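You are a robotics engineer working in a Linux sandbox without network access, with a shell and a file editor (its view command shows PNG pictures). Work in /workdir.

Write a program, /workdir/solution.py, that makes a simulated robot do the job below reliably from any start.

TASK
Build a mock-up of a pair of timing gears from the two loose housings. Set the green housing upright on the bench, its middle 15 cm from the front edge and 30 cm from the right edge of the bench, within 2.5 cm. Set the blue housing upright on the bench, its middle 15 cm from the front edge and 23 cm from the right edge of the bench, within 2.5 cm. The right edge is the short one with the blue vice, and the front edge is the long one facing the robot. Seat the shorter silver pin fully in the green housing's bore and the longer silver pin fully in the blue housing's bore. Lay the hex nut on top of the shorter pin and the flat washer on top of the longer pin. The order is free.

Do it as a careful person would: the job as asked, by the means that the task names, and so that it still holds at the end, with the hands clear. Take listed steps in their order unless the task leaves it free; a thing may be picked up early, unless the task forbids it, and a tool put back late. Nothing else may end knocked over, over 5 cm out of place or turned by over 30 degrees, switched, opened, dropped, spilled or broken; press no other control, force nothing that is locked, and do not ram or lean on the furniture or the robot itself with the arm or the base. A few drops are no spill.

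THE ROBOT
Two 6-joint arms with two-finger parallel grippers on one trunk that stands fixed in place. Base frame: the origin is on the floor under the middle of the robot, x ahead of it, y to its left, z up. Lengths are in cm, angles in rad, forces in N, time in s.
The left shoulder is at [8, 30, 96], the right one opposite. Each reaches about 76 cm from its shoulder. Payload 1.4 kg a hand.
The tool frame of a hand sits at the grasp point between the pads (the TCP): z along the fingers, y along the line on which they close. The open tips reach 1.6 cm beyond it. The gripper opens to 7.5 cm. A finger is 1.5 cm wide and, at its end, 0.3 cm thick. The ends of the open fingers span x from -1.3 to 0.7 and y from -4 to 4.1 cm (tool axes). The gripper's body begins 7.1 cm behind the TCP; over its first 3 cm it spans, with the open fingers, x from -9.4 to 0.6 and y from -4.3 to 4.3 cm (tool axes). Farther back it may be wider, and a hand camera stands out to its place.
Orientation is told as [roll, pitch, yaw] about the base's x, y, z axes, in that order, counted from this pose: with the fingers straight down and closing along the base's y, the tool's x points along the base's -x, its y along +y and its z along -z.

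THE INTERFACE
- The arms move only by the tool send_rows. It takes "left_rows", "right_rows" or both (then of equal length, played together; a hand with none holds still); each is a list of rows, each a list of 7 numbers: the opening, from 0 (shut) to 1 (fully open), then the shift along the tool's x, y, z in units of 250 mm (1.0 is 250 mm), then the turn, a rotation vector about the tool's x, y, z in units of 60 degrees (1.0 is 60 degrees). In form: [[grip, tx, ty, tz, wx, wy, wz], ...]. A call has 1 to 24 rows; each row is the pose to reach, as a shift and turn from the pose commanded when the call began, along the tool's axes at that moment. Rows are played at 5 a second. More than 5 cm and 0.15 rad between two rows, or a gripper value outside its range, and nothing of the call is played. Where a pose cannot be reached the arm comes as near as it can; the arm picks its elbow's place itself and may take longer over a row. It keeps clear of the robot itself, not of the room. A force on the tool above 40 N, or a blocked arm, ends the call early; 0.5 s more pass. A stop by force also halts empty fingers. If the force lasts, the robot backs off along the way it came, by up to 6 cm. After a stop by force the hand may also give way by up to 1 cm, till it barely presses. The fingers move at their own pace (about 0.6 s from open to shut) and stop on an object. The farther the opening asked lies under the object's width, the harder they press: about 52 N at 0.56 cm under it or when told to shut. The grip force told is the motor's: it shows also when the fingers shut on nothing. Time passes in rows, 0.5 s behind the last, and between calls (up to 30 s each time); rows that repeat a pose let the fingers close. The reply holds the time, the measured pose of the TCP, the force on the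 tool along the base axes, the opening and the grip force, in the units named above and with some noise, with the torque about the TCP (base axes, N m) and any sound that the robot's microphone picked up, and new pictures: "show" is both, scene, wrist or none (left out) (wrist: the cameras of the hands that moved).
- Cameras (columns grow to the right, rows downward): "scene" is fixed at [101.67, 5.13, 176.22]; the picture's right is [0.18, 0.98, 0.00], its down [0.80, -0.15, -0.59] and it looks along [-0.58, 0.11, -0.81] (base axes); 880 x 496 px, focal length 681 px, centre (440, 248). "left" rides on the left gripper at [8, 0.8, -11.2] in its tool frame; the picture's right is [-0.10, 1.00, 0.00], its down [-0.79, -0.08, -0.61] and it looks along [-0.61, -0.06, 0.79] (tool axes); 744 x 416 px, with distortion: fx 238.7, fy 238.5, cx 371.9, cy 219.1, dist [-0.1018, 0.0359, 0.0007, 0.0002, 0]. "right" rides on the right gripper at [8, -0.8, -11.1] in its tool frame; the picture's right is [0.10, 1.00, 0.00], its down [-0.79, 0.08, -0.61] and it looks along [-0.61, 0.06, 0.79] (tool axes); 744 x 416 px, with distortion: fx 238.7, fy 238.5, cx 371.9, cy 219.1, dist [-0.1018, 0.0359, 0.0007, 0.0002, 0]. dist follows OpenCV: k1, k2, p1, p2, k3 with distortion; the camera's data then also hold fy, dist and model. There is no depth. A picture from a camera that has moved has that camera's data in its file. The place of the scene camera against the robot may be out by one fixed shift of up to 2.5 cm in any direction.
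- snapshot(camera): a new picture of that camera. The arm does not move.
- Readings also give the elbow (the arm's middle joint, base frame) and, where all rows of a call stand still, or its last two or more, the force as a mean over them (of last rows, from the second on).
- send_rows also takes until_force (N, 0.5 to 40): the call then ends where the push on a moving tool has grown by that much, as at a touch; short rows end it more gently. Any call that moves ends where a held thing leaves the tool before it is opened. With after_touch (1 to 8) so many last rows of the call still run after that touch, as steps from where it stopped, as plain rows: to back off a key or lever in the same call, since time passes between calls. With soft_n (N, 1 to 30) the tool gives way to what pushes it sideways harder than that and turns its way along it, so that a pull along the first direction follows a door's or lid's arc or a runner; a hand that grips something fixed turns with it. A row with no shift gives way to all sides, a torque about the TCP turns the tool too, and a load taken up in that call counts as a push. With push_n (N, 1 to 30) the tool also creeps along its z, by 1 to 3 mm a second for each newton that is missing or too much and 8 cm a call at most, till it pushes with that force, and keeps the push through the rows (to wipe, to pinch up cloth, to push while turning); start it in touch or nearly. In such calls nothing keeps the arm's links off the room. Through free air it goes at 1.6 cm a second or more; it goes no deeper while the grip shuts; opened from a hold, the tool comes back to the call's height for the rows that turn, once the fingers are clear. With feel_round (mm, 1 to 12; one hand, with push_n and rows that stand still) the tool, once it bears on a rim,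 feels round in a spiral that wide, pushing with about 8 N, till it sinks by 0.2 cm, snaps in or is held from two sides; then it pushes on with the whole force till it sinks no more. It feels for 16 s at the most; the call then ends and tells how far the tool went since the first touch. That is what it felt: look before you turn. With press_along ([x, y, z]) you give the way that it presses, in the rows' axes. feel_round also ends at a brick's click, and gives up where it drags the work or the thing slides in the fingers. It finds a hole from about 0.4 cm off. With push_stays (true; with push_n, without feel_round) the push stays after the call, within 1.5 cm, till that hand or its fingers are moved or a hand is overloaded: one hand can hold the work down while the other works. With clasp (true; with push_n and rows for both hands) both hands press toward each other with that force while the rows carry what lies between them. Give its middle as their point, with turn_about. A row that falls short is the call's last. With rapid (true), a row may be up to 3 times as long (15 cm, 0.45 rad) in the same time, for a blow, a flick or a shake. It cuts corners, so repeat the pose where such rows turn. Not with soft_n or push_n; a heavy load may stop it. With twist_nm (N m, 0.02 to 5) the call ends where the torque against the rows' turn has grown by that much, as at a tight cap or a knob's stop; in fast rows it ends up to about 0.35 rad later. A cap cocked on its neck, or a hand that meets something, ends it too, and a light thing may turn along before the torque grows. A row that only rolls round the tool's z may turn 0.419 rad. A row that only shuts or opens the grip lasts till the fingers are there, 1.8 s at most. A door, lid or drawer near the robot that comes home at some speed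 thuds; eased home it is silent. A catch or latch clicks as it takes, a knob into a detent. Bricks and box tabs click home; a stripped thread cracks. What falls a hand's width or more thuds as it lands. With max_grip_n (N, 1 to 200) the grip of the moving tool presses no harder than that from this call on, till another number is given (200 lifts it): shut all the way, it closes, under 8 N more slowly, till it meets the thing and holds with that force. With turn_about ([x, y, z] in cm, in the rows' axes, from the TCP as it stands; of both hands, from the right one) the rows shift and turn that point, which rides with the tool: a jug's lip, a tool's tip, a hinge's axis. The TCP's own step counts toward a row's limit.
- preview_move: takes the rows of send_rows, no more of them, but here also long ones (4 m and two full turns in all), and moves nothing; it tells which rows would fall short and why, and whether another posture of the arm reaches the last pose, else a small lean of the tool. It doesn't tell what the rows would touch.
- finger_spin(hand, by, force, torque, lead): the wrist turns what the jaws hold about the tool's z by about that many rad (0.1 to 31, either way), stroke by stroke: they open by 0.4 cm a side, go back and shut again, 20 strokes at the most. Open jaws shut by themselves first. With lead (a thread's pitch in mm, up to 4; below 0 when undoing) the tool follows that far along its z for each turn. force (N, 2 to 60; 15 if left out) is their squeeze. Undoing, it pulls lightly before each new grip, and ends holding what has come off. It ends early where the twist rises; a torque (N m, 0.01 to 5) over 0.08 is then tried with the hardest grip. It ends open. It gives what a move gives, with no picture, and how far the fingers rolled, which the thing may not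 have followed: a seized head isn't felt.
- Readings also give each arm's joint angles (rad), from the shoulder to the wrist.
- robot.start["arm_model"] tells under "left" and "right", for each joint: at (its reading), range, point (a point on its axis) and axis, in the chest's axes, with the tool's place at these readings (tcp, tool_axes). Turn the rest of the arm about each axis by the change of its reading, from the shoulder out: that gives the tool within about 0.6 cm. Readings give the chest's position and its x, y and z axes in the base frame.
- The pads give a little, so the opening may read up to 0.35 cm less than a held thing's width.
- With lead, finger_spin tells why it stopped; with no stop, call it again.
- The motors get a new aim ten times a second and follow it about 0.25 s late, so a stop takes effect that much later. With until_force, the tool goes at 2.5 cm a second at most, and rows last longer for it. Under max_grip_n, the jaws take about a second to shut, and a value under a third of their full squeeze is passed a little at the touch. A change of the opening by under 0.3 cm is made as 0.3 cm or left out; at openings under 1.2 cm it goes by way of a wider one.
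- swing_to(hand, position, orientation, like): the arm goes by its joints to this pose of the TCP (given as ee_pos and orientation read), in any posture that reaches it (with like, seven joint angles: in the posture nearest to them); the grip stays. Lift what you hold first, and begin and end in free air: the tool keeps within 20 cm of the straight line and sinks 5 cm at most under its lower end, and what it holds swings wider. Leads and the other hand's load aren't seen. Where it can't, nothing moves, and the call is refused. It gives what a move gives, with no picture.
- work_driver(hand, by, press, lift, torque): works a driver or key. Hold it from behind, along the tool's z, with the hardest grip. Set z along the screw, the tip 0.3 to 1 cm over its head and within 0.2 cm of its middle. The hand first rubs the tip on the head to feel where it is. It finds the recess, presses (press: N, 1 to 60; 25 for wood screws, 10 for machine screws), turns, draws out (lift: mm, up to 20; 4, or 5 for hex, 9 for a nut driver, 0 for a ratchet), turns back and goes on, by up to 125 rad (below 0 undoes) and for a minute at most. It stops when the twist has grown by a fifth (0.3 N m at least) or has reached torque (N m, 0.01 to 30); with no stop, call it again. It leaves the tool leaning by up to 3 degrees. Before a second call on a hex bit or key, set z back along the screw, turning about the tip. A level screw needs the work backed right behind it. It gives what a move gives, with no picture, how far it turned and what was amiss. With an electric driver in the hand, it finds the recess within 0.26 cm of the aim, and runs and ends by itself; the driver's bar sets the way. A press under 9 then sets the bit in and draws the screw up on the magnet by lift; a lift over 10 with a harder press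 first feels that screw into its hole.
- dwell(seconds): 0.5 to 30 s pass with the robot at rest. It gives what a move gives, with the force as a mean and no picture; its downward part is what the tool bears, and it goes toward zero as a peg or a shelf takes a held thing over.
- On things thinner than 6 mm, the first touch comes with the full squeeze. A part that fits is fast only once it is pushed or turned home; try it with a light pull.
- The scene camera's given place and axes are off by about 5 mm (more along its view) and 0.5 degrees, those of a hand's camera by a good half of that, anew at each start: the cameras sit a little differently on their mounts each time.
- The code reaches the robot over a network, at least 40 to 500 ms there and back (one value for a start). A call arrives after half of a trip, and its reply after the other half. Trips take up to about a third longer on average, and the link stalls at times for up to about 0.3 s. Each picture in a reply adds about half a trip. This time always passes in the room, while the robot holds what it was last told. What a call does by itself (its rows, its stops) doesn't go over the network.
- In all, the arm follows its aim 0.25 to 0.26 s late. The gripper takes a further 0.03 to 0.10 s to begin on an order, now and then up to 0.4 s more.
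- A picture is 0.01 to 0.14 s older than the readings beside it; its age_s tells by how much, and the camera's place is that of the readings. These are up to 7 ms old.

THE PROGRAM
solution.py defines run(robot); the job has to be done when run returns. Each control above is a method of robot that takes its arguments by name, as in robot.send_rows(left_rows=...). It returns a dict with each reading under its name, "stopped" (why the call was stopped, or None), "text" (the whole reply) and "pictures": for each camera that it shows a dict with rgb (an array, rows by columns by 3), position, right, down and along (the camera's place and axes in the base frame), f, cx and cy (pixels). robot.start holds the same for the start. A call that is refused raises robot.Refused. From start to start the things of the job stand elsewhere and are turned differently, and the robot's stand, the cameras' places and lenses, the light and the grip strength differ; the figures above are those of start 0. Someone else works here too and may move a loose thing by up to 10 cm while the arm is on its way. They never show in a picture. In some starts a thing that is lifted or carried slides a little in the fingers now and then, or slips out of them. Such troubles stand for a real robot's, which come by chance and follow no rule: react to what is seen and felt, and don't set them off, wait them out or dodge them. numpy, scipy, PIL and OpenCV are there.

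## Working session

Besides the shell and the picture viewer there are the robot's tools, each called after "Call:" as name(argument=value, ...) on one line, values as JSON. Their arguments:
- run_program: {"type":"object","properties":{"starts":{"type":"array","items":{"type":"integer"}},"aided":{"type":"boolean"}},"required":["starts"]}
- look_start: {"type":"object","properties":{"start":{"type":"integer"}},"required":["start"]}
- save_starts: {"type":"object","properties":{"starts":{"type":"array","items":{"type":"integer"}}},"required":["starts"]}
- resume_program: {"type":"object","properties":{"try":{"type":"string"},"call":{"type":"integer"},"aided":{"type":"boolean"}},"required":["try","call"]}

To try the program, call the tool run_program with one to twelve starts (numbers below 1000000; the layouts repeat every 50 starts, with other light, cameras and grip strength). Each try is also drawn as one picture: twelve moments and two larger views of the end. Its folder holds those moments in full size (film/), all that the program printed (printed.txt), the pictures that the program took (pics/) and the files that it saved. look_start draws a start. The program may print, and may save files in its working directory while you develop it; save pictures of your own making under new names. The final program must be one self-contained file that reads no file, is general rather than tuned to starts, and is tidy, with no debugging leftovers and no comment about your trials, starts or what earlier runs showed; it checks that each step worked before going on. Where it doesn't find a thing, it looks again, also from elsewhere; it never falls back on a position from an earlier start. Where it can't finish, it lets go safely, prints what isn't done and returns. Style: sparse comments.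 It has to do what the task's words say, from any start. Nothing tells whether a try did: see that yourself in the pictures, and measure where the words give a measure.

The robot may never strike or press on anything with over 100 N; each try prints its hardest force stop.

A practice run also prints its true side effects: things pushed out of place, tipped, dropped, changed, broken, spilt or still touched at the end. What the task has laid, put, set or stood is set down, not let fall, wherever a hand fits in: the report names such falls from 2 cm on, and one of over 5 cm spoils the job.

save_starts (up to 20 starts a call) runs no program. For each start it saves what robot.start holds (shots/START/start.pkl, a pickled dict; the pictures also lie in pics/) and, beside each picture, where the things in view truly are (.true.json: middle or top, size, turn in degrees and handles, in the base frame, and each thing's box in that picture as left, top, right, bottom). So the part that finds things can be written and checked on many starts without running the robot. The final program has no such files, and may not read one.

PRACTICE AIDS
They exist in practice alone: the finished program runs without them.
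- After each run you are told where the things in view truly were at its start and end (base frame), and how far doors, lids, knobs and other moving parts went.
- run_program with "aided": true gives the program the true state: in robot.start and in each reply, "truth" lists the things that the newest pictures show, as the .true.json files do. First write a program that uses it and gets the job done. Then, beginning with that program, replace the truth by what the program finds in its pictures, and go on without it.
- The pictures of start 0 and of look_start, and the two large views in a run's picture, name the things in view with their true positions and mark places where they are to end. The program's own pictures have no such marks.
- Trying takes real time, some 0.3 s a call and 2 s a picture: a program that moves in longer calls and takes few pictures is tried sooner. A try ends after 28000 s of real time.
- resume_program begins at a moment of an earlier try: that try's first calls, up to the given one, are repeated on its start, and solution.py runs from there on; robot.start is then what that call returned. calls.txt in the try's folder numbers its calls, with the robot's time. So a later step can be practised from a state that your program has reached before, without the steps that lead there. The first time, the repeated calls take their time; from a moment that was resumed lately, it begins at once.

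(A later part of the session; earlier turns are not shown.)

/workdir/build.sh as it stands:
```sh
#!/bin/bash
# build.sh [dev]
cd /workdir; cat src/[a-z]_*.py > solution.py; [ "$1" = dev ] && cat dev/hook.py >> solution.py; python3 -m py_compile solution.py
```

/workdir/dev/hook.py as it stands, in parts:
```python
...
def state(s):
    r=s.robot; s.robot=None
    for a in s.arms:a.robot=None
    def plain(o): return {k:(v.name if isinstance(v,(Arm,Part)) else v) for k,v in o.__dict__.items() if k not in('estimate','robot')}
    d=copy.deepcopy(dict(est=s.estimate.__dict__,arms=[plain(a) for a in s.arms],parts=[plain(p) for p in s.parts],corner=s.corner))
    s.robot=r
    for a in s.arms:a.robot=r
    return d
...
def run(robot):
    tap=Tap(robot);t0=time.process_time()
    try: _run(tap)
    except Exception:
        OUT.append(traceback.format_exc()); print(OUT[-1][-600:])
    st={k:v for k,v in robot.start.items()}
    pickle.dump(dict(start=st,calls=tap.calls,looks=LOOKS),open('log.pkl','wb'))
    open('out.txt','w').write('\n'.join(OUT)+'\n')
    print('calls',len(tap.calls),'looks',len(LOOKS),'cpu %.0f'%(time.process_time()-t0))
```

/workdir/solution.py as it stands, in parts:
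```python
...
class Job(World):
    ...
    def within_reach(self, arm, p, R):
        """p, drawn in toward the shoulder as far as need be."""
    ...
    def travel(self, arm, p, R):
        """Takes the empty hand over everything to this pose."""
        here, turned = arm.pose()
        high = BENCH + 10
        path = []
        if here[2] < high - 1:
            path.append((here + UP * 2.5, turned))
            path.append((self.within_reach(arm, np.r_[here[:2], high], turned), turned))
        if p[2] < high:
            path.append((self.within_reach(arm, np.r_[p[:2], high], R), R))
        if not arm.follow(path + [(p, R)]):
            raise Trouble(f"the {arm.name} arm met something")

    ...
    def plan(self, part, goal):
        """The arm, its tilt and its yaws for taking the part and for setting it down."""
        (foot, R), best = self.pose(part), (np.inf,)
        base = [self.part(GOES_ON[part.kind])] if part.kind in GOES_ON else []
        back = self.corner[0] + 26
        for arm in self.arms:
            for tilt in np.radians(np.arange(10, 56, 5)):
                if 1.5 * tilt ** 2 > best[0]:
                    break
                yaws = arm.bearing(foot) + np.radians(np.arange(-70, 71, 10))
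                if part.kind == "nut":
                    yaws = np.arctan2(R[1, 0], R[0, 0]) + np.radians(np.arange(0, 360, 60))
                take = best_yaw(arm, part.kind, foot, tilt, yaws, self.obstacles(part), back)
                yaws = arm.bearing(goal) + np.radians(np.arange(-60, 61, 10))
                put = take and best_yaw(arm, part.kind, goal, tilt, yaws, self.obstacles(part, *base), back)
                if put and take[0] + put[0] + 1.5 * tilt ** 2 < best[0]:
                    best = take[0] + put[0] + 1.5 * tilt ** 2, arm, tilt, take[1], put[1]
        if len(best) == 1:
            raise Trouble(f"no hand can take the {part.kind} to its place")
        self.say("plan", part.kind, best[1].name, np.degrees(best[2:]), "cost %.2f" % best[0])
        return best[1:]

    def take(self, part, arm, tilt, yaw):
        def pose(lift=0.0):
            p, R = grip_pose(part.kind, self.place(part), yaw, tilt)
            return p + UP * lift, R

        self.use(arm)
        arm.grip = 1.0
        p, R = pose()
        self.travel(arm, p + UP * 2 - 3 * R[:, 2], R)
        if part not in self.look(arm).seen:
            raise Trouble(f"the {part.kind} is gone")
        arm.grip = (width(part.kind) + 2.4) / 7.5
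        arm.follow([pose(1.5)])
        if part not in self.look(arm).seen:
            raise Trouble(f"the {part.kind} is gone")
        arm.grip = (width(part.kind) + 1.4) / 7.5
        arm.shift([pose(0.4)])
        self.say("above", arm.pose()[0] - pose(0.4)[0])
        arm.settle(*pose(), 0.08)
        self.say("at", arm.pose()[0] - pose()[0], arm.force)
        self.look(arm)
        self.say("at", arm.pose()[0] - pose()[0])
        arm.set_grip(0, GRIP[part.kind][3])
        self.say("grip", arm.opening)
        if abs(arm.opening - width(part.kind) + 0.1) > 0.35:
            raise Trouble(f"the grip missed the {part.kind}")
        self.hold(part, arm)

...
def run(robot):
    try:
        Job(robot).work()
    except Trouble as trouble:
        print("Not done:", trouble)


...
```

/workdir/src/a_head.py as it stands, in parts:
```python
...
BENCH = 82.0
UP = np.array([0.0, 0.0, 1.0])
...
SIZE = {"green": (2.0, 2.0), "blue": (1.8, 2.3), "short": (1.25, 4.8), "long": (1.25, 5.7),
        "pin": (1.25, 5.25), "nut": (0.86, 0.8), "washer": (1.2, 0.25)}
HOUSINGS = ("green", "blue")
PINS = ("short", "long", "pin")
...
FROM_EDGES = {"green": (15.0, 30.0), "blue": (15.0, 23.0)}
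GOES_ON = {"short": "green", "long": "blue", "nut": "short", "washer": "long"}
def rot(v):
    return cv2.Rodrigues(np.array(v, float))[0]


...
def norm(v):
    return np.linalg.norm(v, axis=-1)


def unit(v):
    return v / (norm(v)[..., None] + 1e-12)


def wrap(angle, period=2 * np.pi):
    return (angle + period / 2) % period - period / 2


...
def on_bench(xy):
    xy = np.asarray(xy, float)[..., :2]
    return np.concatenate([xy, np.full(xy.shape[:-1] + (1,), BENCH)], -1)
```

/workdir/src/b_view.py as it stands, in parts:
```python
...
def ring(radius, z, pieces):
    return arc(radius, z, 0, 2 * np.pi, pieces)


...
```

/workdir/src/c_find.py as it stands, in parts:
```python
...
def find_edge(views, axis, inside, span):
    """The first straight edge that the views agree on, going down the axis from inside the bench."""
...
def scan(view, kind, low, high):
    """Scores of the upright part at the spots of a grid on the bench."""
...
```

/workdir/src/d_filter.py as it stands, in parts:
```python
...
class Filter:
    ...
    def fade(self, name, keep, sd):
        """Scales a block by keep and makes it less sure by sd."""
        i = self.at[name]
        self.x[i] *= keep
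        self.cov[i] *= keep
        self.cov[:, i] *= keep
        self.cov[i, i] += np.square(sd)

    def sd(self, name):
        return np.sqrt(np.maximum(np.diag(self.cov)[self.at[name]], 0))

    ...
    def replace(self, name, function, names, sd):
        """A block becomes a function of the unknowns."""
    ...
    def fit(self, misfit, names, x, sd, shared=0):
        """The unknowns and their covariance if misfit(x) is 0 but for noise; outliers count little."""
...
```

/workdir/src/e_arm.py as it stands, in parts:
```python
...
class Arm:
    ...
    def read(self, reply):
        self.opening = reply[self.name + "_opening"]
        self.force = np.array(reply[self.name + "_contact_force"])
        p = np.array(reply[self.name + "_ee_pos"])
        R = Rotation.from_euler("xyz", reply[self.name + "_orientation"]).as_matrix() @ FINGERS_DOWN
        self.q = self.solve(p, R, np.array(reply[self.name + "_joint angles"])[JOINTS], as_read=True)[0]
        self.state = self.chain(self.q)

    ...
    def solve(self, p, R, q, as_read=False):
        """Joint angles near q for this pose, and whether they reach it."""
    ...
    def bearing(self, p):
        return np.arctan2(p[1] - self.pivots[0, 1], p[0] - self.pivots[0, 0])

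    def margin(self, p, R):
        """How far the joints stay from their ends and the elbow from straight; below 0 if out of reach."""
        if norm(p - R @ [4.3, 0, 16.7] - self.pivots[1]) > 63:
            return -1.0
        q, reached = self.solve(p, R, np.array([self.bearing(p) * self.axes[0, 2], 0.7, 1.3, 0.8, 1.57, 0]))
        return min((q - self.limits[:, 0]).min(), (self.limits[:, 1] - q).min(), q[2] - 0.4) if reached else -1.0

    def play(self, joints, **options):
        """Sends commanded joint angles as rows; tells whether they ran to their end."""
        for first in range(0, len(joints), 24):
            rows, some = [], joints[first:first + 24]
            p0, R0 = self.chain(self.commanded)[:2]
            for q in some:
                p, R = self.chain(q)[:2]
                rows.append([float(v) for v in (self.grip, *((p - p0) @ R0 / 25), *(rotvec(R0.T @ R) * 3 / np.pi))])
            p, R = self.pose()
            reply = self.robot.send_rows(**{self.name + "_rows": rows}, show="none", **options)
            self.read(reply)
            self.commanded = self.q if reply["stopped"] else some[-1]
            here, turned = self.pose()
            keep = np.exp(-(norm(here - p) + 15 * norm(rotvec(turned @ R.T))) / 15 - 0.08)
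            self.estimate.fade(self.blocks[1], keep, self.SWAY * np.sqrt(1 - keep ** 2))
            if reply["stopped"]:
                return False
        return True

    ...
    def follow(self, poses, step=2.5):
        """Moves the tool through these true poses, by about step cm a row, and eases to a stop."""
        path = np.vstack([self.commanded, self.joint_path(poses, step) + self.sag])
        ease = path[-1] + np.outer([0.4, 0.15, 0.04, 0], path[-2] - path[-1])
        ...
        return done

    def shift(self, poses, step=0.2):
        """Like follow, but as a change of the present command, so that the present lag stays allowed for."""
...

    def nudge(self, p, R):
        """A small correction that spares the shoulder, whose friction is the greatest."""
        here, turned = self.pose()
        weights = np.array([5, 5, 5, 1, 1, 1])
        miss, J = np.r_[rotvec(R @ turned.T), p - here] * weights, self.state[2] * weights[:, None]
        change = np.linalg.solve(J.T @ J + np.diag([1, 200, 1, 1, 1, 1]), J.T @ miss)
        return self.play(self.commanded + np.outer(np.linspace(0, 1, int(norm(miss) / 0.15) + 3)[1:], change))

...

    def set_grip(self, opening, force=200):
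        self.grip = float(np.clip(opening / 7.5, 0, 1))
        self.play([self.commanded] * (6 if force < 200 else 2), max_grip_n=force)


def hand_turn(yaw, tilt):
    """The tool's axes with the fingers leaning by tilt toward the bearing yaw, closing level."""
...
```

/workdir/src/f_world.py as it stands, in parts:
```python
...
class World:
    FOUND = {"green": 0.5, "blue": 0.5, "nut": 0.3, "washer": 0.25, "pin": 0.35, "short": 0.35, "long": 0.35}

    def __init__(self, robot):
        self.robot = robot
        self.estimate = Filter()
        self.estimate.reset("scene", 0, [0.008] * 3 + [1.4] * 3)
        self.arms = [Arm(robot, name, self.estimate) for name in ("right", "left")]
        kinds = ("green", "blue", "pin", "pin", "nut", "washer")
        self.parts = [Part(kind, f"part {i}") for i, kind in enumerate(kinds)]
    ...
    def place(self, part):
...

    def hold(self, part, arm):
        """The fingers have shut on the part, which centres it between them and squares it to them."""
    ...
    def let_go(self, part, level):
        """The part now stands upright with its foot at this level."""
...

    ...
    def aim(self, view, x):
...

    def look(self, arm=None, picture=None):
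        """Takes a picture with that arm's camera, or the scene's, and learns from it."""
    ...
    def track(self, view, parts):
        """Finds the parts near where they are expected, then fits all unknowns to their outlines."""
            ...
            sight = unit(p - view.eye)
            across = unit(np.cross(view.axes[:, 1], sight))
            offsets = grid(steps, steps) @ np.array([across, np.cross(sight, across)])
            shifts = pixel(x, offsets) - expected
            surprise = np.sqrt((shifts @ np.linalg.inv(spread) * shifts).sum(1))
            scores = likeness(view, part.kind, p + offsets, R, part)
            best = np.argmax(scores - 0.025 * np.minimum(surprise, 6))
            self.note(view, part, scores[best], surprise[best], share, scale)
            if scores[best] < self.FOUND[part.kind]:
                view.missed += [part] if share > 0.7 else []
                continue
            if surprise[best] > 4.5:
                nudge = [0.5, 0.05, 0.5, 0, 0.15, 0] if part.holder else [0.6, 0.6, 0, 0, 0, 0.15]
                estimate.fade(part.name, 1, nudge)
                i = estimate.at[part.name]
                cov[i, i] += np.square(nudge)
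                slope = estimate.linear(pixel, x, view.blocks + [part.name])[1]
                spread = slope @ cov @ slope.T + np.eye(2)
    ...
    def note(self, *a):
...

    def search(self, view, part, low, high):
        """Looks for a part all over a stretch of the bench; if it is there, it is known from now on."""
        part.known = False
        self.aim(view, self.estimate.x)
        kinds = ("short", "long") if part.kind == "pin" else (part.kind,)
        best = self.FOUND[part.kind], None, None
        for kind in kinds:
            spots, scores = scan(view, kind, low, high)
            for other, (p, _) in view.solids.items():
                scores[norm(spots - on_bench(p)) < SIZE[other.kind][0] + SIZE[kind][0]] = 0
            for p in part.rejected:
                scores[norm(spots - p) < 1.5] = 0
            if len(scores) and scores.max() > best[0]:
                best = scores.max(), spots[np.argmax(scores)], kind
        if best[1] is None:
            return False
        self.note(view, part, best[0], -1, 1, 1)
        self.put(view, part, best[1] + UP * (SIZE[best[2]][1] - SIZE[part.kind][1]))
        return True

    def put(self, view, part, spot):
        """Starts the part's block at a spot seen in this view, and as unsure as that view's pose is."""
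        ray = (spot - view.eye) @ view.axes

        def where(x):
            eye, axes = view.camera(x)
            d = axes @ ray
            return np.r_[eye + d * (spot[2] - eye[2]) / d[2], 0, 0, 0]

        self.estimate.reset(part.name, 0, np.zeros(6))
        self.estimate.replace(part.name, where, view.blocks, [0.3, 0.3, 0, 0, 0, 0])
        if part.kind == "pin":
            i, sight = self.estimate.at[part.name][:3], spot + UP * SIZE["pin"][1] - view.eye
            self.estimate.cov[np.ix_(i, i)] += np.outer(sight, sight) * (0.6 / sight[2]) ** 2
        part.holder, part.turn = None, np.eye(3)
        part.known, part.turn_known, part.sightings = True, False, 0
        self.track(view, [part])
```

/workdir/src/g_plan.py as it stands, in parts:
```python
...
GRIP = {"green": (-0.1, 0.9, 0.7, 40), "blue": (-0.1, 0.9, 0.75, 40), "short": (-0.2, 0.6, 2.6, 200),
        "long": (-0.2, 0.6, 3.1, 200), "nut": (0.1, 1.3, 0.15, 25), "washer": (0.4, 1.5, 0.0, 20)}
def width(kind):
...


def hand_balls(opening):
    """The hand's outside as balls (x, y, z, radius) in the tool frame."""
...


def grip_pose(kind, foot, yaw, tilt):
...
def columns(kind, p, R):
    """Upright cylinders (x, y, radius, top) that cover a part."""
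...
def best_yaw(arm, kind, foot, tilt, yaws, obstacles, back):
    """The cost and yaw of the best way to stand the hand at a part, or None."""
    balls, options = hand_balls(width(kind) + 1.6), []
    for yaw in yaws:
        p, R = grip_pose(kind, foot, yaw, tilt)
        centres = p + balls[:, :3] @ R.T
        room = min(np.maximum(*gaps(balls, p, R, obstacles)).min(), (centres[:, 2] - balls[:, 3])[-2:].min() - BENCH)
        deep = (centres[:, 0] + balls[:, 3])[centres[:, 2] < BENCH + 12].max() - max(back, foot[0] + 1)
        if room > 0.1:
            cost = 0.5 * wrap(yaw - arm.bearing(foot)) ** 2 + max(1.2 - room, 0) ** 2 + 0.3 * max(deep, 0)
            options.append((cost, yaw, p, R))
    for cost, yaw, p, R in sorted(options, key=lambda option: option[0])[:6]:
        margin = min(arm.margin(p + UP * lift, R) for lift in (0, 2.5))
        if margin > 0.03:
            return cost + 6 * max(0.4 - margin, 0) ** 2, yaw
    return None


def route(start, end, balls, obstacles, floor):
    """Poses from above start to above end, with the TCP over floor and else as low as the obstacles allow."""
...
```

```bash
cd /workdir; python3 - <<'E'
s=open('src/e_arm.py').read()
a=s.index('    def nudge(');b=s.index('    def set_grip')
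s=s[:a]+'''    def nudge(self, by):
        """A small shift by base, shoulder and wrist alone, which act across each other and stick least."""
        used, change = [0, 1, 3], np.zeros(6)
        change[used] = np.linalg.solve(self.state[2][3:, used], by)
        lag = self.commanded - self.q - self.sag
        change -= lag * ((lag * change < 0) & (np.abs(change) * norm(self.state[2][3:].T) > 0.05))
        rows = int(np.abs(change).max() / 0.006) + 2
        return self.play(self.commanded + np.outer(np.arange(1, rows + 1) / rows, change))

    def settle(self, p, R, across, above=0.2, below=0.2, tries=5):
        """Corrects until the tool is that near p; tells whether it got there."""
        for left in range(tries, -1, -1):
            miss = p - self.pose()[0]
            if -above < miss[2] < below:
                if norm(miss[:2]) < across:
                    return True
                miss[2] = 0
            if not left or not (self.shift([(p, R)]) if norm(miss) > 0.8 else self.nudge(0.9 * miss)):
                return False

'''+s[b:]
s=s.replace('''        self.play([self.commanded] * (6 if force < 200 else 2), max_grip_n=force)''','''        self.play([self.commanded] * (4 if force < 200 else 1), max_grip_n=force)''')
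open('src/e_arm.py','w').write(s)

s=open('src/f_world.py').read()
s=s.replace('''FOUND = {"green": 0.5, "blue": 0.5, "nut": 0.3, "washer": 0.25, "pin": 0.35, "short": 0.35, "long": 0.35}''','''FOUND = {"green": 0.52, "blue": 0.52, "nut": 0.38, "washer": 0.3, "pin": 0.42, "short": 0.45, "long": 0.45}''')
s=s.replace('''            if scores[best] < self.FOUND[part.kind]:
''','''            if scores[best] < self.FOUND[part.kind] + 0.15 * (surprise[best] > 4.5):
''')
a=s.index('    def search(');b=s.index('    def put(')
s=s[:a]+'''    def search(self, view, part, low, high):
        """Looks for a part all over a stretch of the bench; if it is there, it is known from now on."""
        self.aim(view, self.estimate.x)
        view.solids.pop(part, None)
        kinds = ("short", "long") if part.kind == "pin" else (part.kind,)
        best = self.FOUND[part.kind] + 0.1 * (view.arm is not None), None, None
        for kind in kinds:
            spots, scores = scan(view, kind, low, high)
            for other, (p, _) in view.solids.items():
                scores[norm(spots - on_bench(p)) < SIZE[other.kind][0] + SIZE[kind][0]] = 0
            for p in part.rejected:
                scores[norm(spots - p) < 1.5] = 0
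            if len(scores) and scores.max() > best[0]:
                best = scores.max(), spots[np.argmax(scores)], kind
        if best[1] is None:
            return False
        self.note(view, part, best[0], -1, 1, 1)
        self.put(view, part, best[1] + UP * (SIZE[best[2]][1] - SIZE[part.kind][1]))
        return True

'''+s[b:]
s=s.replace('''        part.known, part.turn_known, part.sightings = True, False, 0
        self.track(view, [part])''','''        part.known, part.turn_known, part.sightings = True, False, 0
        seen = view.seen
        self.track(view, [part])
        view.seen, part.sightings = seen, 0''')
open('src/f_world.py','w').write(s)
s=open('src/g_plan.py').read()
s=s.replace('for lift in (0, 2.5))','for lift in (0, 3))')
open('src/g_plan.py','w').write(s)
E
cat > src/h_job.py <<'E'


# ---------------------------------------------------------------- the job

class Trouble(Exception):
    pass


class Job(World):
    LEAN = 0.24

    def obstacles(self, *but):
        known = [part for part in self.parts if part.known and part.holder is None and part not in but]
        return np.vstack([[[0, 0, 0, 0]]] + [columns(part.kind, *self.pose(part)) for part in known])

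    def travel(self, arm, p, R):
        """Takes the empty hand over everything to this pose, once the other hand is out of the way."""
        for other in self.arms:
            if other is not arm and norm(p - self.rest(arm)) > 4:
                self.park(other)
        here, turned = arm.pose()
        high = BENCH + 10
        path = []
        if here[2] < high - 2:
            path.append((here + UP * 2.5, turned))
            path.append((arm.within_reach(np.r_[here[:2], high], turned), turned))
        if p[2] < high and norm((p - here)[:2]) > 4:
            path.append((arm.within_reach(np.r_[p[:2], high], R), R))
        if not arm.follow(path + [(p, R)], 3.5):
            raise Trouble(f"the {arm.name} arm met something")

    def rest(self, arm):
        return np.array([27, arm.pivots[0, 1] * 1.1, BENCH + 18])

    def park(self, arm):
        if norm(arm.pose()[0] - self.rest(arm)) > 4:
            self.travel(arm, self.rest(arm), hand_turn(0, 0.1))

    def nearest_arm(self, spot):
        return min(self.arms, key=lambda arm: norm(spot - arm.pivots[0]))

    def peer(self, spot, swing=0.0, back=0.0, arm=None, height=10):
        """Looks at a spot with a hand's camera, so that it shows short of the fingertips."""
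        arm = arm or self.nearest_arm(spot)
        for tilt in np.arange(0.1 + back, 0.9, 0.08):
            R = hand_turn(arm.bearing(spot) + swing, tilt)
            eye, ray = R @ [8, 0, -11.2], R @ [-5.5, 0, 12.8]
            p = spot - eye + ray * (height + eye[2] + BENCH - spot[2]) / ray[2]
            if arm.margin(p, R) > 0.15:
                break
        arm.grip = 1.0
        self.travel(arm, arm.within_reach(p, R), R)
        return self.look(arm)

    def overview(self):
        for arm in self.arms:
            self.park(arm)
        return self.look()

    def area(self):
        return self.corner - 2, self.corner + [30, 72]

    def sweep(self):
        """Views along the front of the bench."""
        for arm, y in zip(np.repeat(self.arms, 2), (10, 28, 52, 34)):
            yield self.peer(on_bench(self.corner + [11, y]), arm=arm, height=13)

    def survey(self):
        """Finds the bench's corner and all parts, and tells the pins apart."""
        housings, pins = self.parts[:2], self.parts[2:4]
        scene = self.overview()
        for part in housings:
            self.search(scene, part, [28, -45], [66, 45])
        spots = np.array([self.place(part)[:2] for part in housings if part.known] or [[48, -16], [48, 16]])
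        inside = spots.min(0) - 2
        front = find_edge([scene], 0, inside[0], (inside[1], inside[1] + 45))
        self.corner = np.array([front or inside[0] - 8, spots[:, 1].mean() - 31])
        for part in self.parts[2:]:
            self.search(scene, part, self.corner - [3, 8], self.corner + [30, 72])
        views = []
        for view in self.sweep():
            views.append(view)
            for part in self.parts:
                if not part.known:
                    self.search(view, part, *self.area())
        for part in housings:
            self.make_sure(part)
        self.aim(scene, self.estimate.x)
        inside = np.min([self.place(part)[:2] for part in housings], 0) - 2
        front = find_edge(views + [scene], 0, inside[0], (inside[1], inside[1] + 45))
        right = front and find_edge(views + [scene], 1, inside[1], (front + 2, front + 24))
        if right is None:
            raise Trouble("the bench's edges were not found")
        self.corner = np.array([front, right])
        for part in self.parts[2:]:
            self.make_sure(part)
        for pin in pins:
            if self.estimate.sd(pin.name)[2] > 0.13:
                self.peer(self.place(pin) + UP * 2, back=0.3)
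        pins.sort(key=lambda pin: self.place(pin)[2])
        self.say("corner", self.corner, "pins", np.array([[self.place(pin)[2] - BENCH, self.estimate.sd(pin.name)[2]] for pin in pins]).ravel())
        for pin, kind in zip(pins, PINS):
            self.name_pin(pin, kind)

    def name_pin(self, pin, kind):
        estimate, i = self.estimate, self.estimate.at[pin.name][2]
        estimate.x[i] += SIZE[pin.kind][1] - SIZE[kind][1]
        estimate.x, estimate.cov = estimate.fit(lambda x: x[[i]] - BENCH, [pin.name], estimate.x, 0.1)
        estimate.x[i], estimate.cov[i], estimate.cov[:, i] = BENCH, 0, 0
        pin.kind = kind

    def make_sure(self, part):
        if not (part.known and part.sightings):
            self.find(part)

    def confirm(self, part):
        """Looks closely at where the part should be, from up to three sides; follows it if it is nearby."""
        for swing, back in ((0, 0), (0.6, 0.3), (-0.6, 0.15)):
            spot = self.place(part)
            view = self.peer(on_bench(spot) + UP * (spot[2] - BENCH + SIZE[part.kind][1] / 2), swing, back)
            if part in view.seen:
                return True
            low, high = self.area()
            self.search(view, part, np.maximum(spot[:2] - 13, low), np.minimum(spot[:2] + 13, high))
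        part.rejected.append(on_bench(self.place(part)))
        part.known = False
        return False

    def find(self, part):
        """Searches ever more widely until a close view shows the part."""
        self.say("find", part.kind)
        if part.known and self.confirm(part):
            return
        for _ in range(2):
            for _ in range(2):
                if not self.search(self.overview(), part, *self.area()):
                    break
                if self.confirm(part):
                    return
            for view in self.sweep():
                if self.search(view, part, *self.area()) and self.confirm(part):
                    return
            part.rejected.clear()
        raise Trouble(f"the {part.kind} was not found")

    def goal(self, part):
        if part.kind in HOUSINGS:
            return on_bench(self.corner + FROM_EDGES[part.kind])
        below = self.part(GOES_ON[part.kind])
        return self.place(below) + UP * (0 if part.kind in PINS else SIZE[below.kind][1])

    def in_place(self, part):
        if not part.known or part.holder or (part.kind in GOES_ON and not self.in_place(self.part(GOES_ON[part.kind]))):
            return False
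        miss = self.place(part) - self.goal(part)
        return norm(miss[:2]) < (1.3 if part.kind in HOUSINGS else 0.7) and abs(miss[2]) < 0.3

    def plan(self, part, goal):
        """The arm, its tilt and its yaws for taking the part and for setting it down."""
        (foot, R), best = self.pose(part), (np.inf,)
        base = [self.part(GOES_ON[part.kind])] if part.kind in GOES_ON else []
        back = self.corner[0] + 26
        for arm in self.arms:
            for tilt in np.radians(np.arange(10, 56, 5)):
                if 1.5 * tilt ** 2 > best[0]:
                    break
                yaws = arm.bearing(foot) + np.radians(np.arange(-70, 71, 10))
                if part.kind == "nut":
                    yaws = np.arctan2(R[1, 0], R[0, 0]) + np.radians(np.arange(0, 360, 60))
                take = best_yaw(arm, part.kind, foot, tilt, yaws, self.obstacles(part), back)
                yaws = arm.bearing(goal) + np.radians(np.arange(-60, 61, 10))
                put = take and best_yaw(arm, part.kind, goal, tilt, yaws, self.obstacles(part, *base), back)
                if put and take[0] + put[0] + 1.5 * tilt ** 2 < best[0]:
                    best = take[0] + put[0] + 1.5 * tilt ** 2, arm, tilt, take[1], put[1]
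        if len(best) == 1:
            raise Trouble(f"no hand can take the {part.kind} to its place")
        self.say("plan", part.kind, best[1].name, np.degrees(best[2:]), "cost %.2f" % best[0])
        return best[1:]

    def take(self, part, arm, tilt, yaw, trusted):
        """Grips the part; gives False, with nothing touched, if it doesn't show where it should be."""
        def pose(lift=0.0):
            p, R = grip_pose(part.kind, self.place(part), yaw, tilt)
            return p + UP * lift, R

        arm.grip = 1.0
        p, R = pose()
        self.travel(arm, arm.within_reach(np.r_[p[:2], BENCH + 8.5], R), R)
        if part not in self.look(arm).seen and not trusted or norm(pose()[0] - p) > 1.5:
            return False
        arm.grip = (width(part.kind) + 2.6) / 7.5
        if not arm.follow([pose(3.0), pose(1.3)], 1.2):
            raise Trouble(f"the hand met something above the {part.kind}")
        if part not in self.look(arm).seen and not trusted:
            return False
        arm.grip = (width(part.kind) + 1.6) / 7.5
        arm.shift([pose(0.3)])
        n = len(self.robot.calls)
        if part.kind == "washer":
            arm.settle(*pose(-0.1), 0.15, 0.08, 0.5)
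        else:
            arm.settle(*pose(), 0.12, 0.12, 0.25)
        self.say("at", arm.pose()[0] - pose()[0], len(self.robot.calls) - n)
        arm.set_grip(0, GRIP[part.kind][3])
        self.say("grip", arm.opening)
        if abs(arm.opening - width(part.kind) + 0.1) > 0.3:
            self.back_off(arm, part)
            raise Trouble(f"the grip missed the {part.kind}")
        self.hold(part, arm)
        return True

    def back_off(self, arm, part):
        arm.set_grip(width(part.kind) + 1.6)
        p, R = arm.pose()
        arm.follow([(p + UP * 1.5, R), (p + UP * 2.5 - 1.5 * R[:, 2], R)], 0.8)
        arm.grip = 1.0

    def aimed(self, part, foot, yaw, lean=0.0):
        """The tool's pose that stands the held part there, tipped by lean over its edge nearest the hand."""
        (tool, turned), (p, R) = part.holder.pose(), self.pose(part)
        righting = np.cross(R[:, 2], UP)
        upright = rot(righting / max(1, norm(righting) / 0.6)) @ turned
        upright = rot(UP * wrap(yaw - np.arctan2(upright[1, 1], upright[0, 1]) + np.pi / 2)) @ upright
        edge = rot(UP * yaw) @ [-SIZE[part.kind][0], 0, 0]
        tip = rot(rot(UP * yaw) @ [0, -lean, 0])
        return foot + edge - tip @ (upright @ turned.T @ (p - tool) + edge), tip @ upright

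    def check_grip(self, part):
        arm = part.holder
        if arm.opening < width(part.kind) - 0.6:
            self.say("slipped", arm.opening)
            self.let_go(part, BENCH)
            self.estimate.fade(part.name, 1, [1, 1, 0, 0, 0, 0])
            part.sightings, part.turn_known = 0, False
            raise Trouble(f"the {part.kind} slipped out")

    def carry(self, part, p, R):
        """Lifts the part and takes it, as low as the other parts allow, to this pose of the tool."""
        arm = part.holder
        (tool, turned), (foot, stands) = arm.pose(), self.pose(part)
        radius = 3.4 if part.kind in HOUSINGS else SIZE[part.kind][0]
        load = (foot + np.vstack([ring(radius, 0, 3).reshape(-1, 3), [0, 0, 0]]) @ stands.T - tool) @ turned
        balls = np.vstack([hand_balls(arm.opening), np.c_[load, np.zeros(len(load))]])
        path = route((tool, turned), (p, R), balls, self.obstacles(), tool[2] + 1.5)
        self.say("route", np.array([p[2] - tool[2] for p, _ in path]).max())
        done = arm.follow([(tool + UP * 0.7, turned)] + path + [(p, R)], 1.6)
        self.check_grip(part)
        if not done:
            raise Trouble(f"the {part.kind} met something on the way")

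    def watch(self, part):
        view = self.look(part.holder)
        self.check_grip(part)
        return view

    def release(self, part, level):
        arm = part.holder
        self.check_grip(part)
        self.say("down", self.place(part) - self.goal(part))
        self.let_go(part, level)
        self.back_off(arm, part)
        self.estimate.fade(arm.blocks[1], 0, arm.SWAY)
        seen = part in self.look(arm).seen
        self.say("left", self.place(part) - self.goal(part), seen)

    def set_down(self, part, yaw):
        arm = part.holder

        def pose(lift):
            return self.aimed(part, self.goal(part) + UP * lift, yaw)

        self.carry(part, *pose(1.3))
        self.watch(part)
        if part.kind in HOUSINGS:
            arm.shift([pose(0.4)])
            arm.settle(*pose(0), 0.3, 0.08, 1)
        else:
            arm.shift([pose(0.6)])
            self.watch(part)
            arm.settle(*pose(0.4), 0.1)
            arm.settle(*pose(0.05), 0.15, 0.08, 1, 4)
        self.release(part, self.goal(part)[2])

    def insert(self, pin, yaw):
        """Dips the leaning pin's edge in the bore, draws it to the wall, which centres the housing, and rights it."""
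        arm, housing = pin.holder, self.part(GOES_ON[pin.kind])
        rim, outward = SIZE[housing.kind][1], rot(UP * yaw)[:, 0]

        def pose(out, lift, lean=self.LEAN):
            return self.aimed(pin, self.place(housing) + outward * out + UP * (rim + lift), yaw, lean)

        def height():
            return self.place(pin)[2] - BENCH

        def rel():
            p, R = self.pose(pin)
            return (p - 1.25 * unit(outward - R[:, 2] * (outward @ R[:, 2])) + 1.25 * outward - self.place(housing) - UP * rim) @ rot(UP * yaw)

        self.carry(pin, *pose(0.45, 1.2))
        for out in (0.45, 0.6, 0.35, 0.7):
            self.watch(pin)
            arm.shift([pose(out, 0.5)])
            self.watch(pin)
            n = len(self.robot.calls)
            arm.settle(*pose(out, 0.25), 0.12)
            self.say("hover", rel(), len(self.robot.calls) - n)
            arm.settle(*pose(out, -0.25), 0.3, 0.1, 1, 3)
            self.say("dip", rel())
            arm.settle(*pose(-0.2, -0.65), 0.2, 0.15, 1, 4)
            self.say("swept", rel())
            if height() < rim - 0.05:
                arm.shift([pose(-0.3, -1.0, self.LEAN / 2), pose(-0.3, -1.5, 0)], 0.25)
                self.say("upright", rel())
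            self.check_grip(pin)
            if height() < rim - 0.5:
                arm.settle(*pose(0, -rim, 0), 0.4, 0.12, 1)
                if height() < 0.35:
                    self.estimate.replace(housing.name, lambda x: np.r_[self.pose(pin, x)[0][:2], BENCH, 0, 0, x[self.estimate.at[housing.name][5]]],
                                          [pin.name, housing.name] + arm.blocks, [0.3, 0.3, 0, 0, 0, 0.15])
                    return self.release(pin, BENCH)
            p, R = arm.pose()
            arm.follow([(p + UP * (rim + 1.6 - height()), R)], 0.4)
            self.check_grip(pin)
            self.estimate.fade(housing.name, 1, [0.4, 0.4, 0, 0, 0, 0.15])
            self.estimate.fade(pin.name, 1, [0.1, 0, 0.1, 0, 0.04, 0])
            self.estimate.fade(arm.blocks[1], 0, arm.SWAY)
            arm.follow([pose(0.45, 1.2)], 0.6)
        raise Trouble(f"the {pin.kind} pin doesn't go in")

    def move(self, part):
        self.make_sure(part)
        for trusted in (False, False, True):
            arm, tilt, take, put = self.plan(part, self.goal(part))
            if self.take(part, arm, tilt, take, trusted):
                return self.insert(part, put) if part.kind in PINS else self.set_down(part, put)
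            self.find(part)

    def say(self, *a):
        pass

    def work(self):
        self.survey()
        for _ in range(12):
            todo = [kind for kind in ("blue", "green", "long", "short", "nut", "washer") if not self.in_place(self.part(kind))]
            if not todo:
                break
            try:
                self.move(self.part(todo[0]))
            except Trouble as trouble:
                self.say("TROUBLE", trouble)
                if any(part.holder for part in self.parts) or "not found" in str(trouble):
                    raise
        self.peer(self.place(self.part("long")) + UP * 4, height=13)
        for arm in self.arms:
            self.park(arm)


def run(robot):
    try:
        Job(robot).work()
    except Trouble as trouble:
        print("Not done:", trouble)
E
python3 - <<'E'
s=open('/workdir/src/e_arm.py').read()
s=s.replace('''    def play(self''','''    def within_reach(self, p, R):
        """p, drawn in toward the shoulder as far as need be."""
        inward = unit((self.pivots[0] - p) * [1, 1, 0])
        for _ in range(25):
            if self.margin(p, R) > 0.1:
                break
            p = p + inward
        return p

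    def play(self''')
open('/workdir/src/e_arm.py','w').write(s)
s=open('/workdir/dev/hook.py').read()
s=s.replace('''    print('calls',''','''    T=tap.truth
    if len(T)==6:
        b=[t for t in robot.start['truth'] if 'bench' in t['name']][0]['top'];c={k:np.array(t['centre'],float) for k,t in T.items()}
        print(' '.join('%s %.1f'%(k,norm(c[k][:2]-[b[0]-14,b[1]-60]-FROM_EDGES[k])) for k in HOUSINGS),' '.join('%s %.1f z%.1f'%(k,norm((c[k]-c[o])[:2]),c[k][2]-82) for k,o in GOES_ON.items()))
    print('calls',''')
open('/workdir/dev/hook.py','w').write(s)
E
./build.sh dev
```

```text
(no output)
```

Call:
run_program(starts=[13,3,18], aided=true)

```text
start 13: the program ran to its end; ended at 493 s after 274 calls; force stops 0; side effects: spare housing tipped; short pin on the floor; spare pin on the floor; nut on the floor; washer was dropped, not set down; chipped housing was dropped, not set down; picture: runs/011_start13/film.png
truly, at the start (base frame, cm): spare bearing housing middle [47.8, 10.0, 83.0], turned 10.0 degrees; right bench top top [51.0, 29.0, 82.0], turned -90.0 degrees; chipped bearing housing middle [48.1, -15.2, 83.1], turned -7.0 degrees; short aluminium pin middle [54.4, 12.8, 84.4], turned -27.0 degrees; bore top [47.8, 10.0, 82.0], turned 30.0 degrees; aluminium pin middle [58.0, -5.5, 84.8], turned -95.0 degrees; bore top [48.1, -15.2, 82.0], turned -19.0 degrees; nut middle [42.3, -5.7, 82.4], turned 98.0 degrees; washer middle [46.3, -0.7, 82.1], turned -99.0 degrees
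truly, at the end (base frame, cm): spare bearing housing middle [54.1, 25.6, 1.0], turned 154.0 degrees; right bench top top [51.0, 29.0, 82.0], turned -90.0 degrees; chipped bearing housing middle [33.1, -8.0, 1.1], turned 33.0 degrees; short aluminium pin middle [48.0, -7.0, 1.3], turned -112.0 degrees; bore top [54.1, 25.6, 2.0], turned 134.0 degrees; aluminium pin middle [35.7, 33.3, 1.3], turned -4.0 degrees; bore top [33.1, -8.0, 0.0], turned 21.0 degrees; parts scale tare button middle [66.4, 20.5, 83.9], slid to -0.0 (shut 0.0, open 0.2)
truly, parts that move: parts scale tare button slides from 0 (shut) to 2 (open) mm: -0 at the start, -0 to -0 on the way, -0 at the end; vice jaw slides from 0 (shut) to 80 (open) mm: 0 at the start, 0 to 0 on the way, 0 at the end; vice screw bar turns from 0 (shut) to 200 (open) degrees: 0 at the start, 0 to 0 on the way, 0 at the end; spray bottle trigger turns from 0 (shut) to 20 (open) degrees: -0 at the start, -0 to -0 on the way, -0 at the end
green 26.7 blue 18.9 short 33.2 z-80.7 long 41.4 z-80.7 nut 15.7 z-81.6 washer 41.4 z-81.9
calls 274 looks 79 cpu 40

start 3: the program ran to its end; ended at 287 s after 165 calls; force stops 0; side effects: none; picture: runs/011_start3/film.png
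truly, at the start (base frame, cm): spare bearing housing middle [42.3, 10.4, 83.0], turned -112.0 degrees; right bench top top [46.0, 29.0, 82.0], turned -90.0 degrees; chipped bearing housing middle [39.7, -16.7, 83.1], turned -94.0 degrees; short aluminium pin middle [45.2, 23.5, 84.4], turned 42.0 degrees; bore top [42.3, 10.4, 82.0], turned -92.0 degrees; aluminium pin middle [53.4, -23.0, 84.8], turned 9.0 degrees; bore top [39.7, -16.7, 82.0], turned -106.0 degrees; nut middle [41.2, -5.4, 82.4], turned 21.0 degrees; washer middle [33.1, -13.4, 82.1], turned -95.0 degrees; pad of batch cards middle [65.0, 45.0, 82.4], turned -93.0 degrees
truly, at the end (base frame, cm): spare bearing housing middle [34.1, -0.6, 83.0], turned -165.0 degrees; right bench top top [46.0, 29.0, 82.0], turned -90.0 degrees; chipped bearing housing middle [33.0, -7.6, 83.1], turned -69.0 degrees; short aluminium pin middle [34.2, -0.6, 84.4], turned -7.0 degrees; bore top [34.1, -0.6, 82.0], turned -145.0 degrees; aluminium pin middle [33.0, -7.6, 84.8], turned 50.0 degrees; bore top [33.0, -7.6, 82.0], turned -81.0 degrees; nut middle [34.1, -0.7, 87.2], turned 72.0 degrees; washer middle [33.1, -7.5, 87.8], turned -91.0 degrees; parts scale tare button middle [61.4, 20.5, 83.9], slid to -0.0 (shut 0.0, open 0.2); pad of batch cards middle [65.0, 45.0, 82.4], turned -93.0 degrees
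truly, parts that move: vice jaw slides from 0 (shut) to 80 (open) mm: 0 at the start, 0 to 0 on the way, 0 at the end; parts scale tare button slides from 0 (shut) to 2 (open) mm: -0 at the start, -0 to -0 on the way, -0 at the end; vice screw bar turns from 0 (shut) to 200 (open) degrees: 0 at the start, 0 to 0 on the way, 0 at the end; spray bottle trigger turns from 0 (shut) to 20 (open) degrees: -0 at the start, -0 to -0 on the way, -0 at the end
green 12.9 blue 14.0 short 0.1 z2.4 long 0.0 z2.8 nut 0.1 z5.2 washer 0.1 z5.8
calls 165 looks 42 cpu 24

start 18: the program ran to its end; ended at 31 s after 12 calls; force stops 0; side effects: none; picture: runs/011_start18/film.png
truly, at the start (base frame, cm): spare bearing housing middle [48.5, 17.2, 83.0], turned 9.0 degrees; right bench top top [56.0, 24.0, 82.0], turned -90.0 degrees; chipped bearing housing middle [50.9, -21.5, 83.1], turned 123.0 degrees; short aluminium pin middle [63.0, 15.8, 84.4], turned -135.0 degrees; bore top [48.5, 17.2, 82.0], turned 29.0 degrees; aluminium pin middle [69.6, -29.5, 84.8], turned -27.0 degrees; bore top [50.9, -21.5, 82.0], turned 111.0 degrees; nut middle [55.9, 6.1, 82.4], turned 87.0 degrees; washer middle [47.9, -9.2, 82.1], turned 166.0 degrees; parts scale tare button middle [71.4, 15.5, 83.9], slid to -0.0 (shut 0.0, open 0.2); pad of batch cards middle [75.0, 40.0, 82.4], turned -93.0 degrees; parts scale middle [80.0, 21.0, 82.9], turned -90.0 degrees; sponge middle [74.0, 3.0, 83.6]
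truly, at the end (base frame, cm): spare bearing housing middle [48.5, 17.2, 83.0], turned 9.0 degrees; right bench top top [56.0, 24.0, 82.0], turned -90.0 degrees; chipped bearing housing middle [50.9, -21.5, 83.1], turned 123.0 degrees; short aluminium pin middle [63.0, 15.8, 84.4], turned -135.0 degrees; bore top [48.5, 17.2, 82.0], turned 29.0 degrees; aluminium pin middle [69.6, -29.5, 84.8], turned -27.0 degrees; bore top [50.9, -21.5, 82.0], turned 111.0 degrees; nut middle [55.9, 6.1, 82.4], turned 87.0 degrees; washer middle [47.9, -9.2, 82.1], turned 166.0 degrees; parts scale tare button middle [71.4, 15.5, 83.9], slid to -0.0 (shut 0.0, open 0.2); sponge middle [74.0, 3.0, 83.6]; parts scale middle [80.0, 21.0, 82.9], turned -90.0 degrees; spray bottle trigger middle [84.7, -7.6, 104.5], turned to -0.0 degrees (shut 0.0, open 20.0); spray bottle middle [86.0, -11.0, 95.5], turned -70.0 degrees; lab beaker middle [88.0, 3.0, 86.7], turned -90.0 degrees
truly, parts that move: parts scale tare button slides from 0 (shut) to 2 (open) mm: -0 at the start, -0 to -0 on the way, -0 at the end; vice jaw slides from 0 (shut) to 80 (open) mm: 0 at the start, 0 to 0 on the way, 0 at the end; vice screw bar turns from 0 (shut) to 200 (open) degrees: 0 at the start, 0 to 0 on the way, 0 at the end; spray bottle trigger turns from 0 (shut) to 20 (open) degrees: -0 at the start, -0 to -0 on the way, -0 at the end
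Not done: the bench's edges were not found
green 24.7 blue 10.5 short 14.6 z2.4 long 20.3 z2.8 nut 12.0 z0.4 washer 29.7 z0.1
calls 12 looks 5 cpu 14
```

```bash
cd /workdir; ls; wc -l src/*; cat build.sh
```

```text
__pycache__
build.sh
dev
pics
runs
shots
solution.py
src
start0
tmp
   53 src/a_head.py
  187 src/b_view.py
  106 src/c_find.py
   59 src/d_filter.py
  173 src/e_arm.py
  233 src/f_world.py
   88 src/g_plan.py
  362 src/h_job.py
 1261 total
#!/bin/bash
# build.sh [dev]
cd /workdir; cat src/[a-z]_*.py > solution.py; [ "$1" = dev ] && cat dev/hook.py >> solution.py; python3 -m py_compile solution.py
```

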